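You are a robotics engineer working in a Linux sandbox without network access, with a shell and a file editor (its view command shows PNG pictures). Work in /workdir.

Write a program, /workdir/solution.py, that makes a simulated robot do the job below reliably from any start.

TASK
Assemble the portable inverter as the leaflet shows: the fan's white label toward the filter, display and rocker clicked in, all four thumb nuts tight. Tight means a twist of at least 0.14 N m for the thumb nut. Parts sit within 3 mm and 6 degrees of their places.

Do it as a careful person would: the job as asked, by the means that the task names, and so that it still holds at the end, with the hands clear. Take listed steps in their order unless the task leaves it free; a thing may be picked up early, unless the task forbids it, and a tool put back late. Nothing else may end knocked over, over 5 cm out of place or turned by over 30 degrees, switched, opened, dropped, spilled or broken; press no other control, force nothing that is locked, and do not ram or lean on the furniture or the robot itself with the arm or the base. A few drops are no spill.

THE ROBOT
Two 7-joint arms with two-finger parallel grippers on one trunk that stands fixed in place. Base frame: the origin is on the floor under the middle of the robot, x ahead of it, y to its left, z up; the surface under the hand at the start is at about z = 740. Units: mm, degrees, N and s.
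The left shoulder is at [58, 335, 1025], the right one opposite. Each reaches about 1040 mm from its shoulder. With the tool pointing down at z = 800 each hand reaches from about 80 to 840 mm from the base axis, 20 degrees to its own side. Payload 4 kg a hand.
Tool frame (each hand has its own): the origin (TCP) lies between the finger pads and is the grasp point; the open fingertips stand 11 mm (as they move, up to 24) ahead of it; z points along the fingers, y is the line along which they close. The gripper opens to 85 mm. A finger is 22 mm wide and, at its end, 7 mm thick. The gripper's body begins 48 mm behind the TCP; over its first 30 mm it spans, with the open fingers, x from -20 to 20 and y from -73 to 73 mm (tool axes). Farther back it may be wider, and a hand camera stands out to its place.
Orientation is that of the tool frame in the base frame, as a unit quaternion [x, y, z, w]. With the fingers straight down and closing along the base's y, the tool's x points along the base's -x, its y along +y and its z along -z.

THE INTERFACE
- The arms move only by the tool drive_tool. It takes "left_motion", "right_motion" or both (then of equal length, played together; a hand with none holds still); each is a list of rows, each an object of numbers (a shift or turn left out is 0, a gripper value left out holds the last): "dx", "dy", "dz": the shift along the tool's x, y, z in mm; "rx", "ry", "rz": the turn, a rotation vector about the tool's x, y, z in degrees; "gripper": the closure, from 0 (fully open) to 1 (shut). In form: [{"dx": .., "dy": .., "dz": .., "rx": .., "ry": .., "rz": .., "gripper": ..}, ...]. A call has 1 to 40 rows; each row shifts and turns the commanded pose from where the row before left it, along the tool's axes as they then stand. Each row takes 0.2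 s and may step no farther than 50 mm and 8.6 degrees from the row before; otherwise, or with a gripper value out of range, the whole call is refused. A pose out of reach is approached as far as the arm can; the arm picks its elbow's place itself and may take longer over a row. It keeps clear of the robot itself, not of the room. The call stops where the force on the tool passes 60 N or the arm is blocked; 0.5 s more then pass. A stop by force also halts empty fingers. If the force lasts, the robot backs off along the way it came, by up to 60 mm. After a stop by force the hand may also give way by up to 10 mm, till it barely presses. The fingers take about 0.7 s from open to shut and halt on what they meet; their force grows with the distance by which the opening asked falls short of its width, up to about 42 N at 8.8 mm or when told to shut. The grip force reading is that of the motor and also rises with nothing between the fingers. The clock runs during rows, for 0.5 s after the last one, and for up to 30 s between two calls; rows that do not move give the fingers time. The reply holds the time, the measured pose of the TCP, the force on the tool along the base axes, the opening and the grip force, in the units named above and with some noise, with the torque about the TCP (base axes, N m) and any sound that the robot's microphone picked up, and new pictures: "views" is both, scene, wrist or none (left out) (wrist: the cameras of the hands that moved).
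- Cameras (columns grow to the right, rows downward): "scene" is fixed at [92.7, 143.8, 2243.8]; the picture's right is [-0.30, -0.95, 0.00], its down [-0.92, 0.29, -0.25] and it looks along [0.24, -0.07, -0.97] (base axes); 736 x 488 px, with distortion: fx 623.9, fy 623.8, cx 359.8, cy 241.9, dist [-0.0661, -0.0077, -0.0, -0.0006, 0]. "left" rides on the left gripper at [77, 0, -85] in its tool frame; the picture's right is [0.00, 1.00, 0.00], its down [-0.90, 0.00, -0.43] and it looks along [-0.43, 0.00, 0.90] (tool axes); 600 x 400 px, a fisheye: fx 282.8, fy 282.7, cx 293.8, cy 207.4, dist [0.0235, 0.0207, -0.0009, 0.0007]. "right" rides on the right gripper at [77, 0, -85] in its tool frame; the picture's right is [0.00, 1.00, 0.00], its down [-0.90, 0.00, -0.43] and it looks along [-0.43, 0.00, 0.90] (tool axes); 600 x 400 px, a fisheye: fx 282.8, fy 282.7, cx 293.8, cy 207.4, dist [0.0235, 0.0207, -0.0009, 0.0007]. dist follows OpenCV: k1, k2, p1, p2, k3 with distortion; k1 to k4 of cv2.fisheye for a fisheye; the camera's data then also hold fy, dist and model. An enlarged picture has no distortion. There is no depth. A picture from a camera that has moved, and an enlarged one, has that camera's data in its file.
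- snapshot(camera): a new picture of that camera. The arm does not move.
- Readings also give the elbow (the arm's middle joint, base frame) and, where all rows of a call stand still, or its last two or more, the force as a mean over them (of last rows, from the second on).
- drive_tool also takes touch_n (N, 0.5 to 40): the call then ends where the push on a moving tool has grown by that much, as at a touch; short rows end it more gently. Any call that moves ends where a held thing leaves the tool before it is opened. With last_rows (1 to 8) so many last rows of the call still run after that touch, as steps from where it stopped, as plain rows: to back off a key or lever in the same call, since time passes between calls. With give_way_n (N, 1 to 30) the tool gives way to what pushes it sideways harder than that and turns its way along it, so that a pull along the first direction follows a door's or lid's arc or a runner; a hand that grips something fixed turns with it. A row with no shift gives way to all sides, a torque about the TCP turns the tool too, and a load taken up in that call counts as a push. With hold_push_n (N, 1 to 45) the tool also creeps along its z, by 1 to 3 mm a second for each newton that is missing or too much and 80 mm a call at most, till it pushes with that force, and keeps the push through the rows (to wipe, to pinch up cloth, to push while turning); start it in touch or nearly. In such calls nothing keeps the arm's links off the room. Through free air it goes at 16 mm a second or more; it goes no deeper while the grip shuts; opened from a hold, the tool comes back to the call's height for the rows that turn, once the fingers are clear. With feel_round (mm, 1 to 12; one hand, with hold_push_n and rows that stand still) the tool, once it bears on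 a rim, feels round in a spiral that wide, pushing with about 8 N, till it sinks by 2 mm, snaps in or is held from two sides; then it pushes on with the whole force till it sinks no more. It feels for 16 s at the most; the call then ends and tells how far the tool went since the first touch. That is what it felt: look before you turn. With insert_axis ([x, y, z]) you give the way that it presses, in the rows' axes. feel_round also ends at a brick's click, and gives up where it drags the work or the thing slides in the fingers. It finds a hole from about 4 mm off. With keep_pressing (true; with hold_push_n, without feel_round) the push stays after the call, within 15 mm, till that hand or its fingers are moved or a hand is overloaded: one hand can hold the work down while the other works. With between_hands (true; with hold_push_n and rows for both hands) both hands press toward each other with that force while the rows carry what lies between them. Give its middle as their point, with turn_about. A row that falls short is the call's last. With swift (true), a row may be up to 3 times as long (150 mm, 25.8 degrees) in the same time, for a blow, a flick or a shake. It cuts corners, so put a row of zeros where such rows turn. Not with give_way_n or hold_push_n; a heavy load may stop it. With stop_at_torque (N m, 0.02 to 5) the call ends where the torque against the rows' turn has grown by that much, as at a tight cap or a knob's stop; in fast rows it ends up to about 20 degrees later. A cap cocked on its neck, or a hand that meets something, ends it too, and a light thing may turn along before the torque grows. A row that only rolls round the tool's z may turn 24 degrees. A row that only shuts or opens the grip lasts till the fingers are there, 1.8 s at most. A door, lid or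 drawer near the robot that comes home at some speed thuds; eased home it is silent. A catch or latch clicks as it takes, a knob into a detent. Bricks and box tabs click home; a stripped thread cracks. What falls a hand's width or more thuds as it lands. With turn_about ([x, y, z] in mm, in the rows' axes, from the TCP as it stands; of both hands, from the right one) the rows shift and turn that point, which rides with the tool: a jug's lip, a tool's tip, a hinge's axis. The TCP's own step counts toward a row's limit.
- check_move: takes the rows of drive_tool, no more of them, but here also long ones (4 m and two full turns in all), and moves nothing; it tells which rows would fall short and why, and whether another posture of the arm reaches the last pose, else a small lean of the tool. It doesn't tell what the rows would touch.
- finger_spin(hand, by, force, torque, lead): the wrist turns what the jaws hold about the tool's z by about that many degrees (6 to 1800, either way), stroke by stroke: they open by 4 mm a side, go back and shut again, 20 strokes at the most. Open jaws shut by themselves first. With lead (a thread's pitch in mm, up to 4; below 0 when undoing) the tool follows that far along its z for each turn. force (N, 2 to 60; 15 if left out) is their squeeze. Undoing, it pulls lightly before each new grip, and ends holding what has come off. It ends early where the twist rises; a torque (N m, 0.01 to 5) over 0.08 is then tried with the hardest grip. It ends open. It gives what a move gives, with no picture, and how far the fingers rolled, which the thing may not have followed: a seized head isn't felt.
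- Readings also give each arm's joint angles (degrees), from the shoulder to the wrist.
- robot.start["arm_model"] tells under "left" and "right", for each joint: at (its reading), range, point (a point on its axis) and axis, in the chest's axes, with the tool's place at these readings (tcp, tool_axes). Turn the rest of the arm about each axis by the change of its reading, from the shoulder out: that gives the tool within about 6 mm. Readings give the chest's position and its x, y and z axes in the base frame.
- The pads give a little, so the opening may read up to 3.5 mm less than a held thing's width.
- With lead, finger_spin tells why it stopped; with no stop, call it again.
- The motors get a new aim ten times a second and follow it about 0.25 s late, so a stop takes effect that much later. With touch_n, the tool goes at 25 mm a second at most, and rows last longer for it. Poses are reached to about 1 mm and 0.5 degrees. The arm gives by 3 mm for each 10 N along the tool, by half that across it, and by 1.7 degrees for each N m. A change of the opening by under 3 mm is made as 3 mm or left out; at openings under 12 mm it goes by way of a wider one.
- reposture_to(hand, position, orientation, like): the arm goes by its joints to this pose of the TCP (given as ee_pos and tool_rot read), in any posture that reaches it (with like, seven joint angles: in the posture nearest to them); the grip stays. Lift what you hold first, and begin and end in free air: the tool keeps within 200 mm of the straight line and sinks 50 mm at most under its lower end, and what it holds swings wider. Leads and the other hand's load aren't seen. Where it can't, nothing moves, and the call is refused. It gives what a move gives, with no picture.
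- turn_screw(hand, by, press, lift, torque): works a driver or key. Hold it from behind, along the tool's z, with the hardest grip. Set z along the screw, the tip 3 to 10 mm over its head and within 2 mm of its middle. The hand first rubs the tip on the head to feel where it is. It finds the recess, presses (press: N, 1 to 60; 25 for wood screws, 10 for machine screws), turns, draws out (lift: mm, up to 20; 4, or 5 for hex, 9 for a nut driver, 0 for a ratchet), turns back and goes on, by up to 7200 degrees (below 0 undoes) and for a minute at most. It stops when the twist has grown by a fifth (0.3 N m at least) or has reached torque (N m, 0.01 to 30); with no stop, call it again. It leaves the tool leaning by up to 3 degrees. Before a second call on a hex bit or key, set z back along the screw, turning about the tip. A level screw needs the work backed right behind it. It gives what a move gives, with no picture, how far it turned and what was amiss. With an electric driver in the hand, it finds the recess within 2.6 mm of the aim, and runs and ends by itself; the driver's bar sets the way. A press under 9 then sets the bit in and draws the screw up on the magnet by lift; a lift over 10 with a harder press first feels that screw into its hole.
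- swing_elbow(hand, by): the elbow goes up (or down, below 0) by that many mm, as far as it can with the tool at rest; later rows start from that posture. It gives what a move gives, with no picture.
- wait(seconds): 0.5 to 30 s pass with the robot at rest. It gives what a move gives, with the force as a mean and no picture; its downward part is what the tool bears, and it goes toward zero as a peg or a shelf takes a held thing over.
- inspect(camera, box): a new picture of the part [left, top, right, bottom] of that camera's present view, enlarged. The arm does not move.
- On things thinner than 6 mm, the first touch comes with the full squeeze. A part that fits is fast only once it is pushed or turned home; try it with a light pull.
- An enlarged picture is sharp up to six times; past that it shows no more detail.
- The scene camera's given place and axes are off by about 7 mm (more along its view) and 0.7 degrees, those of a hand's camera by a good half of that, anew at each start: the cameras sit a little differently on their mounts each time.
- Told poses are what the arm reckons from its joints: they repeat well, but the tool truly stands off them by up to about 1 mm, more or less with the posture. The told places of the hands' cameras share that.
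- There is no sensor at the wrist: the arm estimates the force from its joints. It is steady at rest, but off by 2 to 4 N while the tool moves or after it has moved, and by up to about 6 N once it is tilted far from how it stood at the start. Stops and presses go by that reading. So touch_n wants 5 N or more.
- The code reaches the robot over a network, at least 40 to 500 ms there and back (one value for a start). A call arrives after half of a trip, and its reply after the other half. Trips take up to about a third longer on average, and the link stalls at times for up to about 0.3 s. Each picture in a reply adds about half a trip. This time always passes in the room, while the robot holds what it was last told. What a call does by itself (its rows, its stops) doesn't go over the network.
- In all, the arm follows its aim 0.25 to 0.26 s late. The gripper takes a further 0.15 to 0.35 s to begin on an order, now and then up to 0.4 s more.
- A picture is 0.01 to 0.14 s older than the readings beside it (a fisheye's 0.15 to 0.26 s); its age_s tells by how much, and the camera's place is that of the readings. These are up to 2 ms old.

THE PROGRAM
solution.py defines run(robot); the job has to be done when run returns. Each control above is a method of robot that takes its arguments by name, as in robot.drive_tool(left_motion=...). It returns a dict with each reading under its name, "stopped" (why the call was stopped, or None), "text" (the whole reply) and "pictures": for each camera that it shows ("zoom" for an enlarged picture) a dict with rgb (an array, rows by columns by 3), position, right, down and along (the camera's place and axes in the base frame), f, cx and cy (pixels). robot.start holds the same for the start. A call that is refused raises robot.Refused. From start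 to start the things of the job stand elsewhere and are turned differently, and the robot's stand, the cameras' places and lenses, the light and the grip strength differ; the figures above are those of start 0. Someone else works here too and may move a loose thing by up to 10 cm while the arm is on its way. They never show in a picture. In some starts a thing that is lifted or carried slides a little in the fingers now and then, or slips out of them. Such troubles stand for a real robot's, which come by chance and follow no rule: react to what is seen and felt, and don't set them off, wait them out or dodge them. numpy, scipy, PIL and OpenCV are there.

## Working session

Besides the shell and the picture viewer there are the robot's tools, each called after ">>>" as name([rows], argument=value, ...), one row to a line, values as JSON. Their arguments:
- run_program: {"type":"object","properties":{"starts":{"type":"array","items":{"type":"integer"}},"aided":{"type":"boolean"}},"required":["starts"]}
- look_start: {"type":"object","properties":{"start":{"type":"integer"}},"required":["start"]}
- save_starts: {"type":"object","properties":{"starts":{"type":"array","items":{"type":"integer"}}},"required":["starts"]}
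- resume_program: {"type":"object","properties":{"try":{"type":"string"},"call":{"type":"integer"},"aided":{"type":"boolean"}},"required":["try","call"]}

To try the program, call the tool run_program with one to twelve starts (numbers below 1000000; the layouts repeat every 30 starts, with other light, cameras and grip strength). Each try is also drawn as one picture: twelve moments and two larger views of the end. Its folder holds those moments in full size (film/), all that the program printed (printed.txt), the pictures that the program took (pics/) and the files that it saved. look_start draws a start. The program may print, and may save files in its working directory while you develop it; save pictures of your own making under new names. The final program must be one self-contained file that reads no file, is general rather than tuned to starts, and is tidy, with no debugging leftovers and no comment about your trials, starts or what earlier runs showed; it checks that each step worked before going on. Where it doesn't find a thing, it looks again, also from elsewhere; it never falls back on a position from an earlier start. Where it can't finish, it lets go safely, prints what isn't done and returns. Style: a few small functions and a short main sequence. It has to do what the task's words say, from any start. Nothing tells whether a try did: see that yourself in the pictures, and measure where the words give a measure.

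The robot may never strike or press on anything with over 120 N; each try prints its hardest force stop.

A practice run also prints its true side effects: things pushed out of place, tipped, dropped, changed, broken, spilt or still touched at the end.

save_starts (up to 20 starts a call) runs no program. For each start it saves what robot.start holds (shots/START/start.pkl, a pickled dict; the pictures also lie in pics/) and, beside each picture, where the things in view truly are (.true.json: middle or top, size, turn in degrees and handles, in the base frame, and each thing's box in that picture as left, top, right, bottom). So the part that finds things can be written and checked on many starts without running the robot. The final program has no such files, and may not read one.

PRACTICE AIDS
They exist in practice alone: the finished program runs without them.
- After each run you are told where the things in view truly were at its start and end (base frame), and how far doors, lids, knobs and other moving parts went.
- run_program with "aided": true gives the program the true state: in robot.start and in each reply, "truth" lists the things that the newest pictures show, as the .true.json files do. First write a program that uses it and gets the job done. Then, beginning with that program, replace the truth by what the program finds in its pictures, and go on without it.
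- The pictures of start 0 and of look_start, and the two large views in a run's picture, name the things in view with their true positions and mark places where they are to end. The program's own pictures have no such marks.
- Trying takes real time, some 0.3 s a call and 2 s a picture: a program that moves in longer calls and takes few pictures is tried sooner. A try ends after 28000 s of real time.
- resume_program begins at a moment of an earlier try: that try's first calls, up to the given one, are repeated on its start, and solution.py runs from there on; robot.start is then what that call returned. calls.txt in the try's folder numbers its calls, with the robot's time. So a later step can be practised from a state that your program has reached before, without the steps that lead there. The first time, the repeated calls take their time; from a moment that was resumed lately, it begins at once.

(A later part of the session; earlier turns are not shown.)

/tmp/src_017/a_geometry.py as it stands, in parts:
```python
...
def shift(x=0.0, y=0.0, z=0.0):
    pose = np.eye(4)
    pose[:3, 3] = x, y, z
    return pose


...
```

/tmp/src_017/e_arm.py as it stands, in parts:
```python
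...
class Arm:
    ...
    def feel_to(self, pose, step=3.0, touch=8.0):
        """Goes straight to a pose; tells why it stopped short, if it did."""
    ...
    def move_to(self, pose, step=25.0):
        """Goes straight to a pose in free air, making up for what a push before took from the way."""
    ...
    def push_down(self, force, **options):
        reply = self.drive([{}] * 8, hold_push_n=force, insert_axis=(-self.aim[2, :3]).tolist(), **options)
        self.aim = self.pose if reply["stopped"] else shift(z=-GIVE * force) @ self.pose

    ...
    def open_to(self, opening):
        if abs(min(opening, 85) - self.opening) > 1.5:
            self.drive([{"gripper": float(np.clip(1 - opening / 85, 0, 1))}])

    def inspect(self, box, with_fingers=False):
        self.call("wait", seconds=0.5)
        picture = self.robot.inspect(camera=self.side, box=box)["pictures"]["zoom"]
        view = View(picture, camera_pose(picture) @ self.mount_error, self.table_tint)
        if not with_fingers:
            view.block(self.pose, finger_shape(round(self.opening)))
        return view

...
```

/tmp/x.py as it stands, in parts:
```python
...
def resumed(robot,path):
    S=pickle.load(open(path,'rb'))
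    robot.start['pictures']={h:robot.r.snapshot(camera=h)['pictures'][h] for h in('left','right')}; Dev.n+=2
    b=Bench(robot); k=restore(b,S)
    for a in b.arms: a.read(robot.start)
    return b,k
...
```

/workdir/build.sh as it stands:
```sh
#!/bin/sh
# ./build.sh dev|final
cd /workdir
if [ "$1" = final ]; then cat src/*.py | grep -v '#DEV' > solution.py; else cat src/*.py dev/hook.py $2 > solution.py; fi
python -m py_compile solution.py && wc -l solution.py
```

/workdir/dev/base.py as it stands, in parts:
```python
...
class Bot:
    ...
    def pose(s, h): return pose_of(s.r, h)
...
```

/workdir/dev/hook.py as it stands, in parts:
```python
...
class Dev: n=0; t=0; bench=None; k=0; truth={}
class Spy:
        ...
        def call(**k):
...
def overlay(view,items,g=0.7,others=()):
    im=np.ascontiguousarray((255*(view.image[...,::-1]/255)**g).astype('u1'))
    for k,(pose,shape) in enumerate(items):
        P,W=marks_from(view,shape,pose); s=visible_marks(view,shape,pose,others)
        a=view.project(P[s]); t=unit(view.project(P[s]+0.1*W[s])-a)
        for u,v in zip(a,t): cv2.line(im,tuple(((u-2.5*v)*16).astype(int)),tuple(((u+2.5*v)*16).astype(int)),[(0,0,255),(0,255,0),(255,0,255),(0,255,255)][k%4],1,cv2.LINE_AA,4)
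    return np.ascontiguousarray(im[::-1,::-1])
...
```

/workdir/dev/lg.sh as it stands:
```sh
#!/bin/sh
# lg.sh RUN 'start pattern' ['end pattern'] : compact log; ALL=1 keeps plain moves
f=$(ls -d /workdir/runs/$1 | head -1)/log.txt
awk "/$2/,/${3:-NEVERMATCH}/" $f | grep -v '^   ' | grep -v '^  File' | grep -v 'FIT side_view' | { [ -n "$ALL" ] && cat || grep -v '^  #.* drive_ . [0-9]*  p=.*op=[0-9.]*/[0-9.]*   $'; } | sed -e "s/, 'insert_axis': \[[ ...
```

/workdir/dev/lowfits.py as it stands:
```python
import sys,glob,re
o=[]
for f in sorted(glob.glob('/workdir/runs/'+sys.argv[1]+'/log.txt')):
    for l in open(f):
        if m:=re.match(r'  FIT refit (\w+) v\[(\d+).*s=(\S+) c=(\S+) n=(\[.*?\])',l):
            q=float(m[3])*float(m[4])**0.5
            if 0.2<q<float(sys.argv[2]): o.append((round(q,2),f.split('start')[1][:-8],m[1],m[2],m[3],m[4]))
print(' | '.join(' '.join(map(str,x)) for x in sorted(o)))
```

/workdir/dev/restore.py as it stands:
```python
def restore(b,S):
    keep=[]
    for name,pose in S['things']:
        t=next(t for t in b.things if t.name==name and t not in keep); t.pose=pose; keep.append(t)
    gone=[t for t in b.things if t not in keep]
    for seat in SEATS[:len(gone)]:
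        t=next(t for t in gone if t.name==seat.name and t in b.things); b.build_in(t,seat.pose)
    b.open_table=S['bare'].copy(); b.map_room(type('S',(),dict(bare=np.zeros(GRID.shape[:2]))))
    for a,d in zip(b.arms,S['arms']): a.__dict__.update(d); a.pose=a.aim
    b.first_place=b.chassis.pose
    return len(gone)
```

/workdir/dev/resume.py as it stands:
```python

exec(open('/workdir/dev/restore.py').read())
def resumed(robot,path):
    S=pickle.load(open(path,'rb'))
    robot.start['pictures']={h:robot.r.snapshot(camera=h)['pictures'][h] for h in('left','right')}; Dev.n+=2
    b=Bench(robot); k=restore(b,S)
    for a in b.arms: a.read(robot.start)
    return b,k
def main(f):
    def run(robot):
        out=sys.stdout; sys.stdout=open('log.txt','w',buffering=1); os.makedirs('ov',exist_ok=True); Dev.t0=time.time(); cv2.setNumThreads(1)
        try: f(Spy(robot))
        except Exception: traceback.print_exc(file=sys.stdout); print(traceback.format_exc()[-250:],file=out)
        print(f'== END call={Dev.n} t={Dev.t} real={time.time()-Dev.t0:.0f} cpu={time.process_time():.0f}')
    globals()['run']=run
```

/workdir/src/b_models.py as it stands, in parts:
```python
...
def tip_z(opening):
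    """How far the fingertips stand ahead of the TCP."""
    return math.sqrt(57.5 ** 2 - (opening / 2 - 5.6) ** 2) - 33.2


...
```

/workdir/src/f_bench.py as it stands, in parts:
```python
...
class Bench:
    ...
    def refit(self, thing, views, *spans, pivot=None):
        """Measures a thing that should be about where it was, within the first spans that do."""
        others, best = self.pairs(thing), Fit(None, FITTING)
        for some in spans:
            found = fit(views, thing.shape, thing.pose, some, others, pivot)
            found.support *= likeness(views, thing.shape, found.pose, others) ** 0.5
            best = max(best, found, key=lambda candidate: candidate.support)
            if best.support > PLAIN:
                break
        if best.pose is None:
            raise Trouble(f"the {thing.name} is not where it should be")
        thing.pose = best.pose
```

>>> run_program(starts=[181,182,183,185,186,187,188,193,197,202,203,206])

```text
start 181: the program ran to its end; ended at 1394 s after 689 calls; force stops 0; side effects: none; picture: runs/018_start181/film.png
truly, at the start (base frame, mm): inverter chassis middle [645.0, -20.0, 786.0], turned 83.0 degrees; board rail middle [539.0, -79.0, 749.0], turned -86.0 degrees; board rail middle [472.0, -13.0, 749.0], turned -88.0 degrees; tested circuit board middle [468.0, 280.0, 764.0], turned -1.0 degrees; case fan middle [520.0, -237.0, 770.0], turned -75.0 degrees; air filter middle [637.0, -277.0, 777.0], turned -94.0 degrees; louvred end plate middle [722.0, -271.0, 755.0], turned -4.0 degrees; outlet end plate middle [640.0, -225.0, 785.0], turned -94.0 degrees; inverter cover middle [657.0, 312.0, 795.0], turned 117.0 degrees; thumb nut middle [586.0, -509.0, 746.0], turned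 -3.0 degrees; thumb nut middle [721.0, -441.0, 746.0], turned -48.0 degrees; thumb nut middle [512.0, -477.0, 746.0], turned -74.0 degrees; thumb nut middle [517.0, -404.0, 746.0], turned 130.0 degrees; display module middle [527.0, -546.0, 749.0], turned -8.0 degrees; power rocker middle [501.0, -322.0, 751.0], turned -120.0 degrees; plate stand middle [637.0, -277.0, 758.0], turned -94.0 degrees
truly, at the end (base frame, mm): inverter chassis middle [645.0, -20.0, 786.0], turned 83.0 degrees; board rail middle [605.0, -23.0, 755.0], turned 83.0 degrees; board rail middle [683.0, -33.0, 755.0], turned -97.0 degrees; tested circuit board middle [644.0, -28.0, 778.0], turned -7.0 degrees; case fan middle [657.0, 75.0, 776.0], turned -166.0 degrees; air filter middle [659.0, 92.0, 776.0], turned -97.0 degrees; louvred end plate middle [661.0, 107.0, 784.0], turned 83.0 degrees; outlet end plate middle [631.0, -135.0, 784.0], turned 83.0 degrees; inverter cover middle [646.0, -21.0, 801.0], turned 83.0 degrees; thumb nut middle [581.0, -132.0, 835.0], turned -129.0 degrees; thumb nut middle [679.0, -144.0, 835.0], turned 157.0 degrees; thumb nut middle [709.0, 92.0, 835.0], turned -163.0 degrees; thumb nut middle [610.0, 104.0, 835.0], turned 136.0 degrees; display module middle [636.0, -101.0, 823.0], turned -97.0 degrees; power rocker middle [655.0, 58.0, 825.0], turned -97.0 degrees; plate stand middle [637.0, -277.0, 758.0], turned -94.0 degrees

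start 182: the program ran to its end; ended at 951 s after 669 calls; force stops 0; side effects: none; picture: runs/018_start182/film.png
truly, at the start (base frame, mm): inverter chassis middle [523.0, -58.0, 786.0], turned -95.0 degrees; board rail middle [425.0, -9.0, 749.0], turned 88.0 degrees; board rail middle [359.0, -57.0, 749.0], turned 75.0 degrees; tested circuit board middle [427.0, 268.0, 764.0], turned 133.0 degrees; case fan middle [391.0, -234.0, 770.0], turned -98.0 degrees; air filter middle [593.0, -305.0, 777.0], turned -86.0 degrees; louvred end plate middle [506.0, -312.0, 754.0], turned -176.0 degrees; outlet end plate middle [590.0, -253.0, 785.0], turned -86.0 degrees; inverter cover middle [601.0, 277.0, 795.0], turned -89.0 degrees; thumb nut middle [425.0, -481.0, 746.0], turned 63.0 degrees; thumb nut middle [375.0, -363.0, 746.0], turned 21.0 degrees; thumb nut middle [636.0, -21.0, 746.0], turned -163.0 degrees; thumb nut middle [676.0, -90.0, 746.0], turned -143.0 degrees; display module middle [518.0, -469.0, 749.0], turned -109.0 degrees; power rocker middle [623.0, -455.0, 751.0], turned -159.0 degrees; plate stand middle [593.0, -305.0, 758.0], turned -86.0 degrees
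truly, at the end (base frame, mm): inverter chassis middle [523.0, -58.0, 786.0], turned -95.0 degrees; board rail middle [562.0, -53.0, 755.0], turned -95.0 degrees; board rail middle [485.0, -46.0, 755.0], turned 85.0 degrees; tested circuit board middle [524.0, -49.0, 778.0], turned 175.0 degrees; case fan middle [515.0, -153.0, 776.0], turned 23.0 degrees; air filter middle [514.0, -169.0, 776.0], turned -95.0 degrees; louvred end plate middle [513.0, -185.0, 784.0], turned -95.0 degrees; outlet end plate middle [532.0, 58.0, 784.0], turned -95.0 degrees; inverter cover middle [524.0, -57.0, 801.0], turned -95.0 degrees; thumb nut middle [582.0, 57.0, 835.0], turned -142.0 degrees; thumb nut middle [464.0, -172.0, 835.0], turned -103.0 degrees; thumb nut middle [484.0, 65.0, 835.0], turned -35.0 degrees; thumb nut middle [562.0, -180.0, 835.0], turned -9.0 degrees; display module middle [531.0, 22.0, 823.0], turned -95.0 degrees; power rocker middle [517.0, -137.0, 824.0], turned -95.0 degrees; plate stand middle [593.0, -305.0, 758.0], turned -86.0 degrees

start 183: the program ran to its end; ended at 873 s after 499 calls; force stops 0; side effects: none; picture: runs/018_start183/film.png
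truly, at the start (base frame, mm): inverter chassis middle [529.0, -59.0, 786.0], turned -69.0 degrees; board rail middle [376.0, -56.0, 749.0], turned -81.0 degrees; board rail middle [291.0, -14.0, 749.0], turned 97.0 degrees; tested circuit board middle [359.0, 150.0, 764.0], turned 92.0 degrees; case fan middle [364.0, -260.0, 770.0], turned -94.0 degrees; air filter middle [489.0, -314.0, 777.0], turned -79.0 degrees; louvred end plate middle [536.0, -405.0, 755.0], turned -79.0 degrees; outlet end plate middle [479.0, -264.0, 785.0], turned -79.0 degrees; inverter cover middle [546.0, 313.0, 795.0], turned -99.0 degrees; thumb nut middle [477.0, -503.0, 746.0], turned -18.0 degrees; thumb nut middle [709.0, -304.0, 746.0], turned 176.0 degrees; thumb nut middle [277.0, -151.0, 746.0], turned -24.0 degrees; thumb nut middle [371.0, -388.0, 746.0], turned 134.0 degrees; display module middle [333.0, -199.0, 749.0], turned 10.0 degrees; power rocker middle [354.0, -519.0, 751.0], turned -155.0 degrees; plate stand middle [489.0, -314.0, 758.0], turned -79.0 degrees
truly, at the end (base frame, mm): inverter chassis middle [529.0, -59.0, 786.0], turned -69.0 degrees; board rail middle [563.0, -38.0, 755.0], turned -70.0 degrees; board rail middle [490.0, -65.0, 755.0], turned 111.0 degrees; tested circuit board middle [527.0, -51.0, 778.0], turned -160.0 degrees; case fan middle [563.0, -148.0, 776.0], turned 54.0 degrees; air filter middle [569.0, -163.0, 776.0], turned -69.0 degrees; louvred end plate middle [575.0, -178.0, 784.0], turned -69.0 degrees; outlet end plate middle [488.0, 50.0, 784.0], turned -69.0 degrees; inverter cover middle [529.0, -59.0, 801.0], turned -69.0 degrees; thumb nut middle [477.0, -503.0, 746.0], turned -18.0 degrees; thumb nut middle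 [709.0, -304.0, 746.0], turned 176.0 degrees; thumb nut middle [277.0, -151.0, 746.0], turned -24.0 degrees; thumb nut middle [371.0, -388.0, 746.0], turned 134.0 degrees; display module middle [380.0, -21.0, 749.0], turned -180.0 degrees; power rocker middle [354.0, -519.0, 751.0], turned -155.0 degrees; plate stand middle [489.0, -315.0, 758.0], turned -79.0 degrees

start 185: the program ran to its end; ended at 1135 s after 741 calls; force stops 0; side effects: none; picture: runs/018_start185/film.png
truly, at the start (base frame, mm): inverter chassis middle [627.0, 85.0, 786.0], turned -73.0 degrees; board rail middle [484.0, 108.0, 749.0], turned -101.0 degrees; board rail middle [397.0, 152.0, 749.0], turned -89.0 degrees; tested circuit board middle [457.0, 311.0, 764.0], turned -93.0 degrees; case fan middle [474.0, -95.0, 770.0], turned -96.0 degrees; air filter middle [633.0, -158.0, 777.0], turned -90.0 degrees; louvred end plate middle [500.0, -224.0, 750.0], turned -161.0 degrees; outlet end plate middle [633.0, -107.0, 785.0], turned -90.0 degrees; inverter cover middle [625.0, 515.0, 795.0], turned 59.0 degrees; thumb nut middle [620.0, -376.0, 746.0], turned 84.0 degrees; thumb nut middle [419.0, -242.0, 746.0], turned -149.0 degrees; thumb nut middle [722.0, -102.0, 746.0], turned -55.0 degrees; thumb nut middle [492.0, -406.0, 746.0], turned 92.0 degrees; display module middle [483.0, -18.0, 749.0], turned -167.0 degrees; power rocker middle [414.0, -31.0, 751.0], turned 68.0 degrees; plate stand middle [633.0, -158.0, 758.0], turned -90.0 degrees
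truly, at the end (base frame, mm): inverter chassis middle [608.0, 83.0, 786.0], turned -81.0 degrees; board rail middle [646.0, 97.0, 755.0], turned -81.0 degrees; board rail middle [569.0, 85.0, 755.0], turned 99.0 degrees; tested circuit board middle [608.0, 90.0, 778.0], turned -171.0 degrees; case fan middle [624.0, -12.0, 776.0], turned 43.0 degrees; air filter middle [626.0, -28.0, 776.0], turned -81.0 degrees; louvred end plate middle [629.0, -43.0, 784.0], turned -81.0 degrees; outlet end plate middle [590.0, 197.0, 784.0], turned -81.0 degrees; inverter cover middle [609.0, 82.0, 801.0], turned -81.0 degrees; thumb nut middle [578.0, -42.0, 835.0], turned 113.0 degrees; thumb nut middle [541.0, 193.0, 835.0], turned -2.0 degrees; thumb nut middle [676.0, -27.0, 835.0], turned -60.0 degrees; thumb nut middle [639.0, 208.0, 835.0], turned 21.0 degrees; display module middle [597.0, 161.0, 823.0], turned -81.0 degrees; power rocker middle [622.0, 3.0, 824.0], turned 99.0 degrees; plate stand middle [633.0, -158.0, 758.0], turned -90.0 degrees

start 186: the program ran to its end; ended at 653 s after 421 calls; force stops 0; side effects: none; picture: runs/018_start186/film.png
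truly, at the start (base frame, mm): inverter chassis middle [514.0, 46.0, 786.0], turned -95.0 degrees; board rail middle [412.0, 48.0, 749.0], turned 83.0 degrees; board rail middle [353.0, 40.0, 749.0], turned 80.0 degrees; tested circuit board middle [372.0, 300.0, 764.0], turned -3.0 degrees; case fan middle [447.0, -169.0, 770.0], turned -56.0 degrees; air filter middle [600.0, -205.0, 777.0], turned -99.0 degrees; louvred end plate middle [423.0, -333.0, 744.0], turned -131.0 degrees; outlet end plate middle [607.0, -154.0, 785.0], turned -99.0 degrees; inverter cover middle [643.0, 392.0, 795.0], turned -14.0 degrees; thumb nut middle [320.0, -213.0, 746.0], turned 167.0 degrees; thumb nut middle [335.0, -91.0, 746.0], turned -123.0 degrees; thumb nut middle [389.0, -397.0, 746.0], turned 131.0 degrees; thumb nut middle [394.0, -226.0, 746.0], turned -44.0 degrees; display module middle [577.0, -339.0, 749.0], turned 100.0 degrees; power rocker middle [648.0, 30.0, 751.0], turned -158.0 degrees; plate stand middle [600.0, -205.0, 758.0], turned -99.0 degrees
truly, at the end (base frame, mm): inverter chassis middle [514.0, 46.0, 786.0], turned -95.0 degrees; board rail middle [554.0, 50.0, 755.0], turned -95.0 degrees; board rail middle [476.0, 56.0, 755.0], turned 85.0 degrees; tested circuit board middle [515.0, 53.0, 778.0], turned 175.0 degrees; case fan middle [506.0, -50.0, 776.0], turned -16.0 degrees; air filter middle [505.0, -66.0, 776.0], turned -95.0 degrees; louvred end plate middle [430.0, -325.0, 744.0], turned -129.0 degrees; outlet end plate middle [524.0, 161.0, 784.0], turned -95.0 degrees; inverter cover middle [643.0, 392.0, 795.0], turned -14.0 degrees; thumb nut middle [320.0, -213.0, 746.0], turned 167.0 degrees; thumb nut middle [335.0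, -91.0, 746.0], turned -123.0 degrees; thumb nut middle [389.0, -397.0, 746.0], turned 131.0 degrees; thumb nut middle [394.0, -226.0, 746.0], turned -44.0 degrees; display module middle [577.0, -339.0, 749.0], turned 100.0 degrees; power rocker middle [648.0, 30.0, 751.0], turned -158.0 degrees; plate stand middle [600.0, -205.0, 758.0], turned -99.0 degrees

start 187: the program ran to its end; ended at 546 s after 333 calls; force stops 0; side effects: none; picture: runs/018_start187/film.png
truly, at the start (base frame, mm): inverter chassis middle [570.0, 121.0, 786.0], turned -105.0 degrees; board rail middle [430.0, 143.0, 749.0], turned 88.0 degrees; board rail middle [358.0, 58.0, 749.0], turned 74.0 degrees; tested circuit board middle [388.0, 383.0, 764.0], turned 159.0 degrees; case fan middle [405.0, -102.0, 770.0], turned -91.0 degrees; air filter middle [561.0, -140.0, 777.0], turned -102.0 degrees; louvred end plate middle [568.0, -246.0, 755.0], turned -102.0 degrees; outlet end plate middle [571.0, -90.0, 785.0], turned -102.0 degrees; inverter cover middle [562.0, 439.0, 795.0], turned 89.0 degrees; thumb nut middle [663.0, -214.0, 746.0], turned -23.0 degrees; thumb nut middle [462.0, -336.0, 746.0], turned -121.0 degrees; thumb nut middle [426.0, 12.0, 746.0], turned 64.0 degrees; thumb nut middle [350.0, -159.0, 746.0], turned 147.0 degrees; display module middle [434.0, -212.0, 749.0], turned -88.0 degrees; power rocker middle [484.0, -434.0, 751.0], turned -8.0 degrees; plate stand middle [561.0, -140.0, 758.0], turned -102.0 degrees
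truly, at the end (base frame, mm): inverter chassis middle [531.0, 133.0, 786.0], turned -93.0 degrees; board rail middle [570.0, 139.0, 755.0], turned -93.0 degrees; board rail middle [493.0, 143.0, 755.0], turned 87.0 degrees; tested circuit board middle [388.0, 383.0, 764.0], turned 159.0 degrees; case fan middle [392.0, 81.0, 750.0], turned -150.0 degrees; air filter middle [524.0, 21.0, 778.0], turned -93.0 degrees; louvred end plate middle [568.0, -246.0, 755.0], turned -102.0 degrees; outlet end plate middle [571.0, -90.0, 785.0], turned -102.0 degrees; inverter cover middle [562.0, 448.0, 795.0], turned 88.0 degrees; thumb nut middle [663.0, -214.0, 746.0], turned -23.0 degrees; thumb nut middle [462.0, -336.0, 746.0], turned -121.0 degrees; thumb nut middle [426.0, 12.0, 746.0], turned 64.0 degrees; thumb nut middle [350.0, -159.0, 746.0], turned 147.0 degrees; display module middle [434.0, -212.0, 749.0], turned -88.0 degrees; power rocker middle [484.0, -434.0, 751.0], turned -8.0 degrees; plate stand middle [561.0, -140.0, 758.0], turned -102.0 degrees

start 188: the program ran to its end; ended at 1648 s after 953 calls; force stops 0; side effects: none; picture: runs/018_start188/film.png
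truly, at the start (base frame, mm): inverter chassis middle [617.0, 84.0, 786.0], turned 123.0 degrees; board rail middle [470.0, 96.0, 749.0], turned -91.0 degrees; board rail middle [400.0, 163.0, 749.0], turned -65.0 degrees; tested circuit board middle [478.0, 414.0, 764.0], turned 146.0 degrees; case fan middle [404.0, 27.0, 770.0], turned -71.0 degrees; air filter middle [633.0, -158.0, 777.0], turned -90.0 degrees; louvred end plate middle [580.0, -319.0, 750.0], turned 60.0 degrees; outlet end plate middle [633.0, -107.0, 785.0], turned -90.0 degrees; inverter cover middle [658.0, 457.0, 795.0], turned -81.0 degrees; thumb nut middle [383.0, -127.0, 746.0], turned -114.0 degrees; thumb nut middle [483.0, -99.0, 746.0], turned 67.0 degrees; thumb nut middle [811.0, -199.0, 746.0], turned 40.0 degrees; thumb nut middle [499.0, -144.0, 746.0], turned 168.0 degrees; display module middle [413.0, -228.0, 749.0], turned -36.0 degrees; power rocker middle [472.0, -423.0, 751.0], turned 4.0 degrees; plate stand middle [633.0, -158.0, 758.0], turned -90.0 degrees
truly, at the end (base frame, mm): inverter chassis middle [593.0, 83.0, 786.0], turned 109.0 degrees; board rail middle [558.0, 63.0, 755.0], turned 109.0 degrees; board rail middle [632.0, 88.0, 755.0], turned -71.0 degrees; tested circuit board middle [595.0, 75.0, 778.0], turned 19.0 degrees; case fan middle [562.0, 174.0, 776.0], turned -135.0 degrees; air filter middle [557.0, 190.0, 777.0], turned -71.0 degrees; louvred end plate middle [552.0, 205.0, 784.0], turned 109.0 degrees; outlet end plate middle [631.0, -26.0, 784.0], turned 109.0 degrees; inverter cover middle [593.0, 82.0, 801.0], turned 109.0 degrees; thumb nut middle [602.0, 212.0, 835.0], turned 173.0 degrees; thumb nut middle [508.0, 180.0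, 835.0], turned -139.0 degrees; thumb nut middle [584.0, -45.0, 835.0], turned 164.0 degrees; thumb nut middle [678.0, -14.0, 835.0], turned -46.0 degrees; display module middle [619.0, 7.0, 823.0], turned -71.0 degrees; power rocker middle [567.0, 158.0, 825.0], turned 110.0 degrees; plate stand middle [633.0, -158.0, 758.0], turned -90.0 degrees

start 193: the program ran to its end; ended at 1209 s after 762 calls; force stops 0; side effects: none; picture: runs/018_start193/film.png
truly, at the start (base frame, mm): inverter chassis middle [632.0, 148.0, 786.0], turned -93.0 degrees; board rail middle [502.0, 121.0, 749.0], turned -91.0 degrees; board rail middle [453.0, 109.0, 749.0], turned 96.0 degrees; tested circuit board middle [509.0, 439.0, 764.0], turned -177.0 degrees; case fan middle [535.0, -93.0, 770.0], turned -58.0 degrees; air filter middle [687.0, -155.0, 777.0], turned -66.0 degrees; louvred end plate middle [729.0, -248.0, 755.0], turned -66.0 degrees; outlet end plate middle [666.0, -108.0, 785.0], turned -66.0 degrees; inverter cover middle [723.0, 470.0, 795.0], turned 34.0 degrees; thumb nut middle [653.0, -20.0, 746.0], turned -16.0 degrees; thumb nut middle [497.0, -24.0, 746.0], turned -80.0 degrees; thumb nut middle [737.0, 103.0, 746.0], turned -176.0 degrees; thumb nut middle [452.0, -267.0, 746.0], turned 24.0 degrees; display module middle [463.0, -147.0, 749.0], turned 95.0 degrees; power rocker middle [583.0, -309.0, 751.0], turned 64.0 degrees; plate stand middle [687.0, -155.0, 758.0], turned -66.0 degrees
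truly, at the end (base frame, mm): inverter chassis middle [630.0, 149.0, 786.0], turned -92.0 degrees; board rail middle [669.0, 155.0, 755.0], turned -92.0 degrees; board rail middle [591.0, 159.0, 755.0], turned 88.0 degrees; tested circuit board middle [630.0, 157.0, 778.0], turned 178.0 degrees; case fan middle [626.0, 53.0, 776.0], turned 25.0 degrees; air filter middle [625.0, 36.0, 776.0], turned -93.0 degrees; louvred end plate middle [624.0, 21.0, 784.0], turned -92.0 degrees; outlet end plate middle [634.0, 264.0, 784.0], turned -92.0 degrees; inverter cover middle [630.0, 149.0, 801.0], turned -92.0 degrees; thumb nut middle [674.0, 28.0, 835.0], turned 114.0 degrees; thumb nut middle [575.0, 32.0, 835.0], turned -166.0 degrees; thumb nut middle [585.0, 269.0, 835.0], turned -80.0 degrees; thumb nut middle [684.0, 266.0, 835.0], turned -36.0 degrees; display module middle [633.0, 229.0, 823.0], turned 88.0 degrees; power rocker middle [627.0, 69.0, 824.0], turned 87.0 degrees; plate stand middle [687.0, -155.0, 758.0], turned -66.0 degrees

start 197: the program ran to its end; ended at 1015 s after 463 calls; force stops 0; side effects: none; picture: runs/018_start197/film.png
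truly, at the start (base frame, mm): inverter chassis middle [502.0, 98.0, 786.0], turned 86.0 degrees; board rail middle [339.0, 142.0, 749.0], turned -57.0 degrees; board rail middle [324.0, -39.0, 749.0], turned 105.0 degrees; tested circuit board middle [385.0, 440.0, 764.0], turned 10.0 degrees; case fan middle [426.0, -72.0, 770.0], turned -83.0 degrees; air filter middle [553.0, -164.0, 777.0], turned -82.0 degrees; louvred end plate middle [412.0, -184.0, 744.0], turned -159.0 degrees; outlet end plate middle [546.0, -113.0, 785.0], turned -82.0 degrees; inverter cover middle [529.0, 456.0, 795.0], turned -99.0 degrees; thumb nut middle [371.0, -154.0, 746.0], turned 78.0 degrees; thumb nut middle [372.0, -233.0, 746.0], turned -81.0 degrees; thumb nut middle [401.0, -314.0, 746.0], turned 162.0 degrees; thumb nut middle [598.0, -282.0, 746.0], turned 153.0 degrees; display module middle [326.0, -390.0, 749.0], turned -14.0 degrees; power rocker middle [618.0, 36.0, 751.0], turned 2.0 degrees; plate stand middle [553.0, -164.0, 758.0], turned -82.0 degrees
truly, at the end (base frame, mm): inverter chassis middle [502.0, 98.0, 786.0], turned 86.0 degrees; board rail middle [463.0, 92.0, 755.0], turned 86.0 degrees; board rail middle [541.0, 87.0, 755.0], turned -94.0 degrees; tested circuit board middle [385.0, 440.0, 764.0], turned 10.0 degrees; case fan middle [509.0, 193.0, 776.0], turned -116.0 degrees; air filter middle [639.0, 41.0, 756.0], turned -179.0 degrees; louvred end plate middle [412.0, -184.0, 744.0], turned -159.0 degrees; outlet end plate middle [546.0, -113.0, 785.0], turned -82.0 degrees; inverter cover middle [529.0, 456.0, 795.0], turned -99.0 degrees; thumb nut middle [371.0, -154.0, 746.0], turned 78.0 degrees; thumb nut middle [372.0,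 -233.0, 746.0], turned -81.0 degrees; thumb nut middle [401.0, -314.0, 746.0], turned 162.0 degrees; thumb nut middle [598.0, -282.0, 746.0], turned 153.0 degrees; display module middle [326.0, -390.0, 749.0], turned -14.0 degrees; power rocker middle [618.0, 36.0, 751.0], turned 1.0 degrees; plate stand middle [553.0, -164.0, 758.0], turned -82.0 degrees

start 202: the program ran to its end; ended at 1217 s after 789 calls; force stops 0; side effects: none; picture: runs/018_start202/film.png
truly, at the start (base frame, mm): inverter chassis middle [694.0, 166.0, 786.0], turned -75.0 degrees; board rail middle [555.0, 152.0, 749.0], turned -101.0 degrees; board rail middle [474.0, 90.0, 749.0], turned -83.0 degrees; tested circuit board middle [518.0, 401.0, 764.0], turned -171.0 degrees; case fan middle [517.0, -112.0, 770.0], turned -100.0 degrees; air filter middle [694.0, -125.0, 777.0], turned -90.0 degrees; louvred end plate middle [534.0, -376.0, 750.0], turned -148.0 degrees; outlet end plate middle [694.0, -74.0, 785.0], turned -90.0 degrees; inverter cover middle [739.0, 496.0, 795.0], turned -96.0 degrees; thumb nut middle [595.0, -100.0, 746.0], turned 72.0 degrees; thumb nut middle [534.0, -169.0, 746.0], turned 92.0 degrees; thumb nut middle [610.0, -252.0, 746.0], turned 143.0 degrees; thumb nut middle [603.0, -200.0, 746.0], turned -114.0 degrees; display module middle [668.0, -337.0, 749.0], turned 170.0 degrees; power rocker middle [788.0, -51.0, 751.0], turned 131.0 degrees; plate stand middle [694.0, -125.0, 758.0], turned -90.0 degrees
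truly, at the end (base frame, mm): inverter chassis middle [660.0, 179.0, 786.0], turned -91.0 degrees; board rail middle [699.0, 186.0, 755.0], turned -91.0 degrees; board rail middle [622.0, 188.0, 755.0], turned 89.0 degrees; tested circuit board middle [518.0, 401.0, 764.0], turned -171.0 degrees; case fan middle [517.0, -112.0, 770.0], turned -100.0 degrees; air filter middle [694.0, -125.0, 777.0], turned -90.0 degrees; louvred end plate middle [534.0, -376.0, 750.0], turned -148.0 degrees; outlet end plate middle [694.0, -74.0, 785.0], turned -90.0 degrees; inverter cover middle [739.0, 496.0, 795.0], turned -96.0 degrees; thumb nut middle [595.0, -100.0, 746.0], turned 72.0 degrees; thumb nut middle [534.0, -169.0, 746.0], turned 92.0 degrees; thumb nut middle [610.0, -252.0, 746.0], turned 143.0 degrees; thumb nut middle [603.0, -200.0, 746.0], turned -114.0 degrees; display module middle [668.0, -337.0, 749.0], turned 170.0 degrees; power rocker middle [788.0, -51.0, 751.0], turned 131.0 degrees; plate stand middle [694.0, -125.0, 758.0], turned -90.0 degrees

start 203: the program ran to its end; ended at 955 s after 602 calls; force stops 0; side effects: none; picture: runs/018_start203/film.png
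truly, at the start (base frame, mm): inverter chassis middle [682.0, 87.0, 786.0], turned -91.0 degrees; board rail middle [549.0, 171.0, 749.0], turned -121.0 degrees; board rail middle [446.0, 102.0, 749.0], turned 91.0 degrees; tested circuit board middle [482.0, 369.0, 764.0], turned -27.0 degrees; case fan middle [551.0, -79.0, 770.0], turned -83.0 degrees; air filter middle [670.0, -160.0, 777.0], turned -95.0 degrees; louvred end plate middle [479.0, -344.0, 750.0], turned 133.0 degrees; outlet end plate middle [675.0, -109.0, 785.0], turned -95.0 degrees; inverter cover middle [643.0, 409.0, 795.0], turned -93.0 degrees; thumb nut middle [788.0, -138.0, 746.0], turned 98.0 degrees; thumb nut middle [446.0, -110.0, 746.0], turned 6.0 degrees; thumb nut middle [545.0, -239.0, 746.0], turned 177.0 degrees; thumb nut middle [795.0, -256.0, 746.0], turned 132.0 degrees; display module middle [662.0, -371.0, 749.0], turned 146.0 degrees; power rocker middle [491.0, 1.0, 751.0], turned 147.0 degrees; plate stand middle [670.0, -160.0, 758.0], turned -95.0 degrees
truly, at the end (base frame, mm): inverter chassis middle [663.0, 80.0, 786.0], turned -100.0 degrees; board rail middle [703.0, 81.0, 755.0], turned -100.0 degrees; board rail middle [626.0, 95.0, 755.0], turned 80.0 degrees; tested circuit board middle [664.0, 88.0, 778.0], turned 170.0 degrees; case fan middle [647.0, -14.0, 776.0], turned 9.0 degrees; air filter middle [644.0, -31.0, 776.0], turned -100.0 degrees; louvred end plate middle [641.0, -46.0, 784.0], turned -100.0 degrees; outlet end plate middle [682.0, 194.0, 784.0], turned -100.0 degrees; inverter cover middle [662.0, 81.0, 801.0], turned -100.0 degrees; thumb nut middle [788.0, -138.0, 746.0], turned 98.0 degrees; thumb nut middle [446.0,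 -110.0, 746.0], turned 6.0 degrees; thumb nut middle [545.0, -239.0, 746.0], turned 177.0 degrees; thumb nut middle [795.0, -256.0, 746.0], turned 132.0 degrees; display module middle [676.0, 160.0, 823.0], turned 80.0 degrees; power rocker middle [466.0, 1.0, 751.0], turned -180.0 degrees; plate stand middle [671.0, -161.0, 758.0], turned -94.0 degrees

start 206: the program ran to its end; ended at 679 s after 379 calls; force stops 0; side effects: none; picture: runs/018_start206/film.png
truly, at the start (base frame, mm): inverter chassis middle [653.0, 146.0, 786.0], turned -99.0 degrees; board rail middle [767.0, 65.0, 749.0], turned 84.0 degrees; board rail middle [482.0, 201.0, 749.0], turned -150.0 degrees; tested circuit board middle [513.0, 429.0, 764.0], turned -33.0 degrees; case fan middle [610.0, -47.0, 770.0], turned -90.0 degrees; air filter middle [661.0, -197.0, 777.0], turned -111.0 degrees; louvred end plate middle [618.0, -281.0, 747.0], turned -90.0 degrees; outlet end plate middle [679.0, -149.0, 785.0], turned -111.0 degrees; inverter cover middle [694.0, 439.0, 795.0], turned -83.0 degrees; thumb nut middle [544.0, -79.0, 746.0], turned 61.0 degrees; thumb nut middle [471.0, -28.0, 746.0], turned -156.0 degrees; thumb nut middle [632.0, -375.0, 746.0], turned 97.0 degrees; thumb nut middle [541.0, -244.0, 746.0], turned -38.0 degrees; display module middle [525.0, -405.0, 749.0], turned -125.0 degrees; power rocker middle [531.0, 43.0, 751.0], turned 1.0 degrees; plate stand middle [661.0, -197.0, 758.0], turned -111.0 degrees
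truly, at the end (base frame, mm): inverter chassis middle [653.0, 146.0, 786.0], turned -99.0 degrees; board rail middle [694.0, 148.0, 755.0], turned -99.0 degrees; board rail middle [616.0, 160.0, 755.0], turned 82.0 degrees; tested circuit board middle [655.0, 154.0, 778.0], turned 171.0 degrees; case fan middle [639.0, 51.0, 776.0], turned -70.0 degrees; air filter middle [637.0, 34.0, 776.0], turned -99.0 degrees; louvred end plate middle [620.0, -278.0, 747.0], turned -89.0 degrees; outlet end plate middle [671.0, 261.0, 784.0], turned -99.0 degrees; inverter cover middle [694.0, 439.0, 795.0], turned -83.0 degrees; thumb nut middle [544.0, -79.0, 746.0], turned 61.0 degrees; thumb nut middle [471.0, -28.0, 746.0], turned -156.0 degrees; thumb nut middle [632.0, -375.0, 746.0], turned 97.0 degrees; thumb nut middle [541.0, -244.0, 746.0], turned -38.0 degrees; display module middle [525.0, -405.0, 749.0], turned -125.0 degrees; power rocker middle [531.0, 43.0, 751.0], turned 1.0 degrees; plate stand middle [661.0, -197.0, 758.0], turned -111.0 degrees
```

```bash
cd /workdir; Q=1 python dev/sum.py '018*' | sed -e 's/the //g' -e 's/is not where it should be/MISPLACED/g' -e 's/ r1[0-9][0-9]//g' | cut -c1-1300
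```

```text
## 018_start181 L1
filter@173 [r3 t15] !feel H(-1.8,0.2,-0.1) E(0.5,0.0) | rocker@461 [r31 t15] !feel ~'snap' H(0.4,-2.6,0.1) E(1.6,0.5) | !The inverter is assembled. | !== END call=689 t=1394.2 real=1791 cpu=76
## 018_start182 L2
nut@506 [l22 t0] !nut MISPLACED <take_hold>reach_for>refit> | !The inverter is assembled. | !== END call=669 t=951.0 real=1337 cpu=77
## 018_start183 L3
display@353 [r31 t0] !display MISPLACED <line_up>measure_load>refit> | display@399 !display MISPLACED <line_up>measure_load>refit> | display@438 !display MISPLACED <line_up>measure_load>refit> | display@475 !display MISPLACED <line_up>measure_load>refit> | !Not done: display, rocker, nut, nut, nut, nut | !== END call=495 t=873.2 real=1123 cpu=85
## 018_start185 L5
rail@100 [l16 t0] !rail MISPLACED <take_hold>reach_for>refit> | !The inverter is assembled. | !== END call=741 t=1134.8 real=1545 cpu=91
## 018_start186 L6
louvre@321 [r73 t2] !fingers did not close on louvre <take_hold>reach_for>close_on> | louvre@359 [r73 t1] !fingers did not close on louvre <take_hold>reach_for>close_on> | louvre@397 !no hand gets at louvre and its place <WHERE persist>mount>fetch> | louvre@419 !no hand gets at louvre and its place <WHERE persist>mount>fetch> | !Not done: louvre, cover, display, rocker, nut, nut, nut, nut | !== END call=421 t=653.2 real=832 cpu=73
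## 018_start187 L7
filter@153 [r3 t0] H(-0.8,-0.4,9.2) E(0.3,9.3) E(3.4,3.6) [l60 t44] !something is in way of filter <pick_up>take_hold>reach_for> | filter@246 [l60 t42] !chassis MISPLACED <mount>find_place>refit> !~'thud' | filter@285 !filter MISPLACED <line_up>measure_load>refit> | filter@314 !filter MISPLACED <line_up>measure_load>refit> | !Not done: filter, board, outlet, louvre, cover, display, rocker, nut, nut, nut, nut | !== END call=333 t=545.8 real=762 cpu=60
## 018_start188 L8
filter@175 [r3 t15] !feel !NOT-IN(-6.0,-0.6,12.8) !feel !NOT-IN(-5.8,2.0,12.5) [l3 t1] !feel H(-0.1,0.5,1.6) E(0.5,1.8) | display@472 [r31 t0] !display MISPLACED <take_hold>reach_for>refit> | rocker@554 [r24 t15] !chassis MISPLACED <mount>line_up>refit> | rocker@603 !chassis MISPLACED <mount>line_up>refit> | rocker@638 !chassis MISPLACED <mount>line_up>refit> | rocker@675 !feel ~'snap' H(-1.6,1.2,0.5) E(0.9,1.0) | nut@787 [r22 t4] !nut MISPLACED <take_hold>reach_for>refit> | !The inverter is assembled. | !== END call=949 t=1647.9 real=2245 cpu=130
## 018_start193 L13
cover@349 [l15 t0] !feel H(0.6,-2.4,-0.7) E(2.8,2.2) E(2.7,2.1) E(2.7,2.2) [l15 t1] H(0.1,-0.2,0.1) E(0.3,0.2) | !The inverter is assembled. | !== END call=761 t=1209.4 real=1708 cpu=84
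## 018_start197 L17
fan@148 [l20 t15] !LEFT !fan slipped from fingers <feel_to>drive>call> | filter@260 [l3 t0] !~'thud' !LEFT !filter slipped from fingers <travel>swing_to>call> !right arm has no clear way <close_views>overlook>travel> | filter@398 !filter is not in sight <WHERE persist>mount>fetch> | filter@461 !filter is not in sight <WHERE persist>mount>fetch> | !Not done: filter, board, outlet, louvre, cover, display, rocker, nut, nut, nut, nut | !== END call=463 t=1014.7 real=1122 cpu=174
## 018_start202 L22
rail@104 [l16 t0] H(0.2,0.1,-0.3) E(0.6,3.2) E(0.4,3.4) E(0.8,3.0) [l16 t1] H(0.3,-0.1,0.5) E(0.3,3.9) E(0.3,4.2) E(0.3,3.6) [l16 t1] H(0.0,-0.4,0.9) E(0.4,3.5) E(0.5,3.4) E(0.2,3.4) !rail does not sit in its place <WHERE persist>mount> | rail@330 [l16 t3] H(0.1,-0.3,0.1) E(0.5,3.6) E(0.4,3.6) E(0.3,3.5) [l16 t1] H(0.3,-0.4,0.3) E(0.4,3.4) E(0.1,4.1) E(0.6,3.0) [l16 t1] H(0.3,-0.4,0.1) E(0.0,3.5) E(0.2,3.2) E(0.5,2.5) !rail does not sit in its place <WHERE persist>mount> | rail@562 !no hand gets at rail and its place <WHERE persist>mount>fetch> | rail@584 [l16 t4] !feel H(1.0,0.8,0.1) E(0.9,4.9) E(1.5,4.9) E(1.5,5.1) [l16 t2] H(0.3,-0.4,0.4) E(0.3,3.4) E(0.9,2.6) E(0.4,3.2) [l16 t1] H(0.4,-0.4,0.3) E(0.7,3.2) E(0.9,2.7) E(1.1,2.5) !rail does not sit in its place <WHERE persist>mount> | !Not done: rail, fan, filter, board, outlet, louvre, cover, display, rocker, nut, nut, nut, | !== END call=789 t=1217.3 real=1423 cpu=103
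## 018_start203 L23
rocker@458 [r31 t0] !chassis MISPLACED <mount>line_up>refit> | rocker@508 !chassis MISPLACED <mount>line_up>refit> | rocker@544 !chassis MISPLACED <mount>line_up>refit> | rocker@578 !chassis MISPLACED <mount>line_up>refit> | !Not done: rocker, nut, nut, nut, nut | !== END call=602 t=954.7 real=1243 cpu=79
## 018_start206 L26
louvre@291 [r73 t5] !fingers did not close on louvre <take_hold>reach_for>close_on> | louvre@331 !no hand gets at louvre and its place <WHERE persist>mount>fetch> | louvre@355 !no hand gets at louvre and its place <WHERE persist>mount>fetch> | louvre@377 !no hand gets at louvre and its place <WHERE persist>mount>fetch> | !Not done: louvre, cover, display, rocker, nut, nut, nut, nut | !== END call=379 t=678.5 real=851 cpu=67
```

```bash
cd /workdir && python dev/lowfits.py '018*' 0.56 | cut -c1-2500; ALL=1 dev/lg.sh '018*186' 'STEP 6' 'NEVER' | grep -B2 'did not close' | cut -c1-120;  ALL=1 dev/lg.sh '018*206' 'STEP 6' 'NEVER' | grep -B2 'did not close' | cut -c1-120
```

```text
0.23 187 filter 319 0.28 0.66 | 0.29 187 filter 290 0.37 0.63 | 0.29 187 filter 319 0.36 0.67 | 0.29 187 filter 326 0.31 0.88 | 0.29 187 filter 326 0.32 0.83 | 0.32 187 filter 290 0.38 0.69 | 0.34 182 nut 516 0.79 0.18 | 0.35 188 nut 795 0.40 0.77 | 0.36 203 chassis 519 0.36 1.00 | 0.37 188 louvre 400 0.42 0.79 | 0.38 188 nut 900 0.77 0.24 | 0.38 188 nut 900 0.79 0.23 | 0.39 203 chassis 484 0.42 0.86 | 0.41 183 display 373 0.74 0.31 | 0.41 183 display 373 0.74 0.31 | 0.41 188 chassis 578 0.50 0.68 | 0.41 203 chassis 589 0.44 0.86 | 0.42 203 chassis 555 0.45 0.86 | 0.43 183 display 480 0.75 0.33 | 0.43 183 display 480 0.75 0.33 | 0.43 188 chassis 614 0.49 0.78 | 0.44 183 display 404 0.75 0.35 | 0.44 183 display 404 0.75 0.35 | 0.44 183 display 449 0.75 0.34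 | 0.44 183 display 449 0.75 0.34 | 0.45 188 chassis 649 0.48 0.87 | 0.47 183 display 443 0.78 0.36 | 0.48 183 chassis 449 0.53 0.81 | 0.48 183 display 443 0.79 0.37 | 0.48 188 chassis 686 0.52 0.86 | 0.48 193 cover 393 0.51 0.88 | 0.48 193 cover 405 0.51 0.89 | 0.49 193 cover 417 0.52 0.87 | 0.49 193 rocker 540 0.49 0.99 | 0.51 185 chassis 496 0.51 1.00 | 0.51 187 filter 213 0.65 0.61 | 0.52 188 rocker 562 0.52 1.00 | 0.53 193 rocker 536 0.53 1.00 | 0.53 206 outlet 289 0.65 0.67 | 0.54 181 rocker 500 0.54 1.00 | 0.54 185 cover 443 0.58 0.88 | 0.54 187 filter 217 0.63 0.73 | 0.54 188 chassis 606 0.75 0.52 | 0.54 188 nut 892 0.67 0.65 | 0.54 193 chassis 556 0.62 0.75 | 0.54 206 outlet 262 0.76 0.51 | 0.55 185 cover 443 0.59 0.88 | 0.55 203 chassis 511 0.59 0.87 | 0.56 193 chassis 548 0.69 0.65 | 0.56 193 outlet 279 0.64 0.76
 #331 t=480.5 drive_ r 7 T8.0 p=[423.7, -331.4, 753.7] F=[1.4, 0.4, 0.7] op=83.2/0.0 
 #332 t=482.5 drive_ r 1 p=[425.1, -330.0, 761.9] F=[-0.1, 3.0, 14.2] op=65.6/13.1 
Trouble: the fingers did not close on the louvre
--
 #369 t=551.6 drive_ r 7 T8.0 p=[443.8, -341.8, 753.8] F=[0.5, 0.8, 0.3] op=85.1/0.1 
 #370 t=553.5 drive_ r 1 p=[445.4, -340.9, 761.2] F=[-2.9, 1.0, 16.0] op=66.4/19.3 
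Trouble: the fingers did not close on the louvre
 #303 t=527.2 drive_ r 7 T8.0 p=[616.9, -278.6, 755.3] F=[-1.8, 1.0, 0.3] op=85.2/0.2 
 #304 t=529.2 drive_ r 1 p=[620.6, -282.8, 767.9] F=[-5.6, -5.4, 18.1] op=57.6/16.3 
Trouble: the fingers did not close on the louvre
```

```bash
cd /workdir && grep -n '' runs/018_start186/calls.txt | sed -n '330,333p' | cut -c1-150; cat dev/resume.py > /tmp/x.py; cat >> /tmp/x.py <<'EOF'
@main
def _(robot):
    b,k=resumed(robot,'/workdir/runs/018_start186/state_321.pkl'); a=b.arms[0]; a.aim=a.pose; top=a.pose
    # touch the table beside the plate at several openings
    side=shift(60,-60,0)@top
    a.move_to(shift(z=20)@top); a.move_to(shift(z=20)@side)
    for op in (85,78,73,65):
        a.open_to(op); a.move_to(shift(z=740+tip_z(op)+5-side[2,3])@side,10)
        a.push_down(6); a.call('wait',seconds=0.5); print('TOUCH',op,a.opening,a.pose[2,3]-740,tip_z(a.opening)); a.move_to(side,8)
    a.open_to(85); a.move_to(shift(z=20)@side); a.move_to(shift(z=20)@top)
    a.feel_to(shift(z=755-top[2,3])@top,4); a.push_down(5)
    for op in (81,77,73,69,60):
        a.open_to(op); v=a.inspect([150,150,450,380],True); cv2.imwrite(f'ov/{Dev.n}_c{op}.jpg',overlay(v,[]))
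    a.move_to(shift(z=40)@a.pose,5); v=a.inspect([150,150,450,380],True); cv2.imwrite(f'ov/{Dev.n}_up.jpg',overlay(v,[]))
EOF
./build.sh dev /tmp/x.py
```

```text
330:330 478.5 s drive_tool
331:331 480.5 s drive_tool
332:332 482.5 s drive_tool
333:333 484.9 s drive_tool
1907 solution.py
```

>>> resume_program(try="018_start186", call=330)

```text
start 186: the program ran to its end; ended at 533 s after 48 calls; force stops 0; side effects: none; picture: runs/019_start186/film.png
truly, at the start (base frame, mm): inverter chassis middle [514.0, 46.0, 786.0], turned -95.0 degrees; board rail middle [412.0, 48.0, 749.0], turned 83.0 degrees; board rail middle [353.0, 40.0, 749.0], turned 80.0 degrees; tested circuit board middle [372.0, 300.0, 764.0], turned -3.0 degrees; case fan middle [447.0, -169.0, 770.0], turned -56.0 degrees; air filter middle [600.0, -205.0, 777.0], turned -99.0 degrees; louvred end plate middle [423.0, -333.0, 744.0], turned -131.0 degrees; outlet end plate middle [607.0, -154.0, 785.0], turned -99.0 degrees; inverter cover middle [643.0, 392.0, 795.0], turned -14.0 degrees; thumb nut middle [320.0, -213.0, 746.0], turned 167.0 degrees; thumb nut middle [335.0, -91.0, 746.0], turned -123.0 degrees; thumb nut middle [389.0, -397.0, 746.0], turned 131.0 degrees; thumb nut middle [394.0, -226.0, 746.0], turned -44.0 degrees; display module middle [577.0, -339.0, 749.0], turned 100.0 degrees; power rocker middle [648.0, 30.0, 751.0], turned -158.0 degrees; plate stand middle [600.0, -205.0, 758.0], turned -99.0 degrees
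truly, at the end (base frame, mm): inverter chassis middle [514.0, 46.0, 786.0], turned -95.0 degrees; board rail middle [554.0, 50.0, 755.0], turned -95.0 degrees; board rail middle [476.0, 56.0, 755.0], turned 85.0 degrees; tested circuit board middle [515.0, 53.0, 778.0], turned 175.0 degrees; case fan middle [506.0, -50.0, 776.0], turned -16.0 degrees; air filter middle [505.0, -66.0, 776.0], turned -95.0 degrees; louvred end plate middle [429.0, -326.0, 744.0], turned -131.0 degrees; outlet end plate middle [524.0, 161.0, 784.0], turned -95.0 degrees; inverter cover middle [643.0, 392.0, 795.0], turned -14.0 degrees; thumb nut middle [320.0, -213.0, 746.0], turned 167.0 degrees; thumb nut middle [335.0, -91.0, 746.0], turned -123.0 degrees; thumb nut middle [389.0, -397.0, 746.0], turned 131.0 degrees; thumb nut middle [394.0, -226.0, 746.0], turned -44.0 degrees; display module middle [577.0, -339.0, 749.0], turned 100.0 degrees; power rocker middle [648.0, 30.0, 751.0], turned -158.0 degrees; plate stand middle [600.0, -205.0, 758.0], turned -99.0 degrees
```

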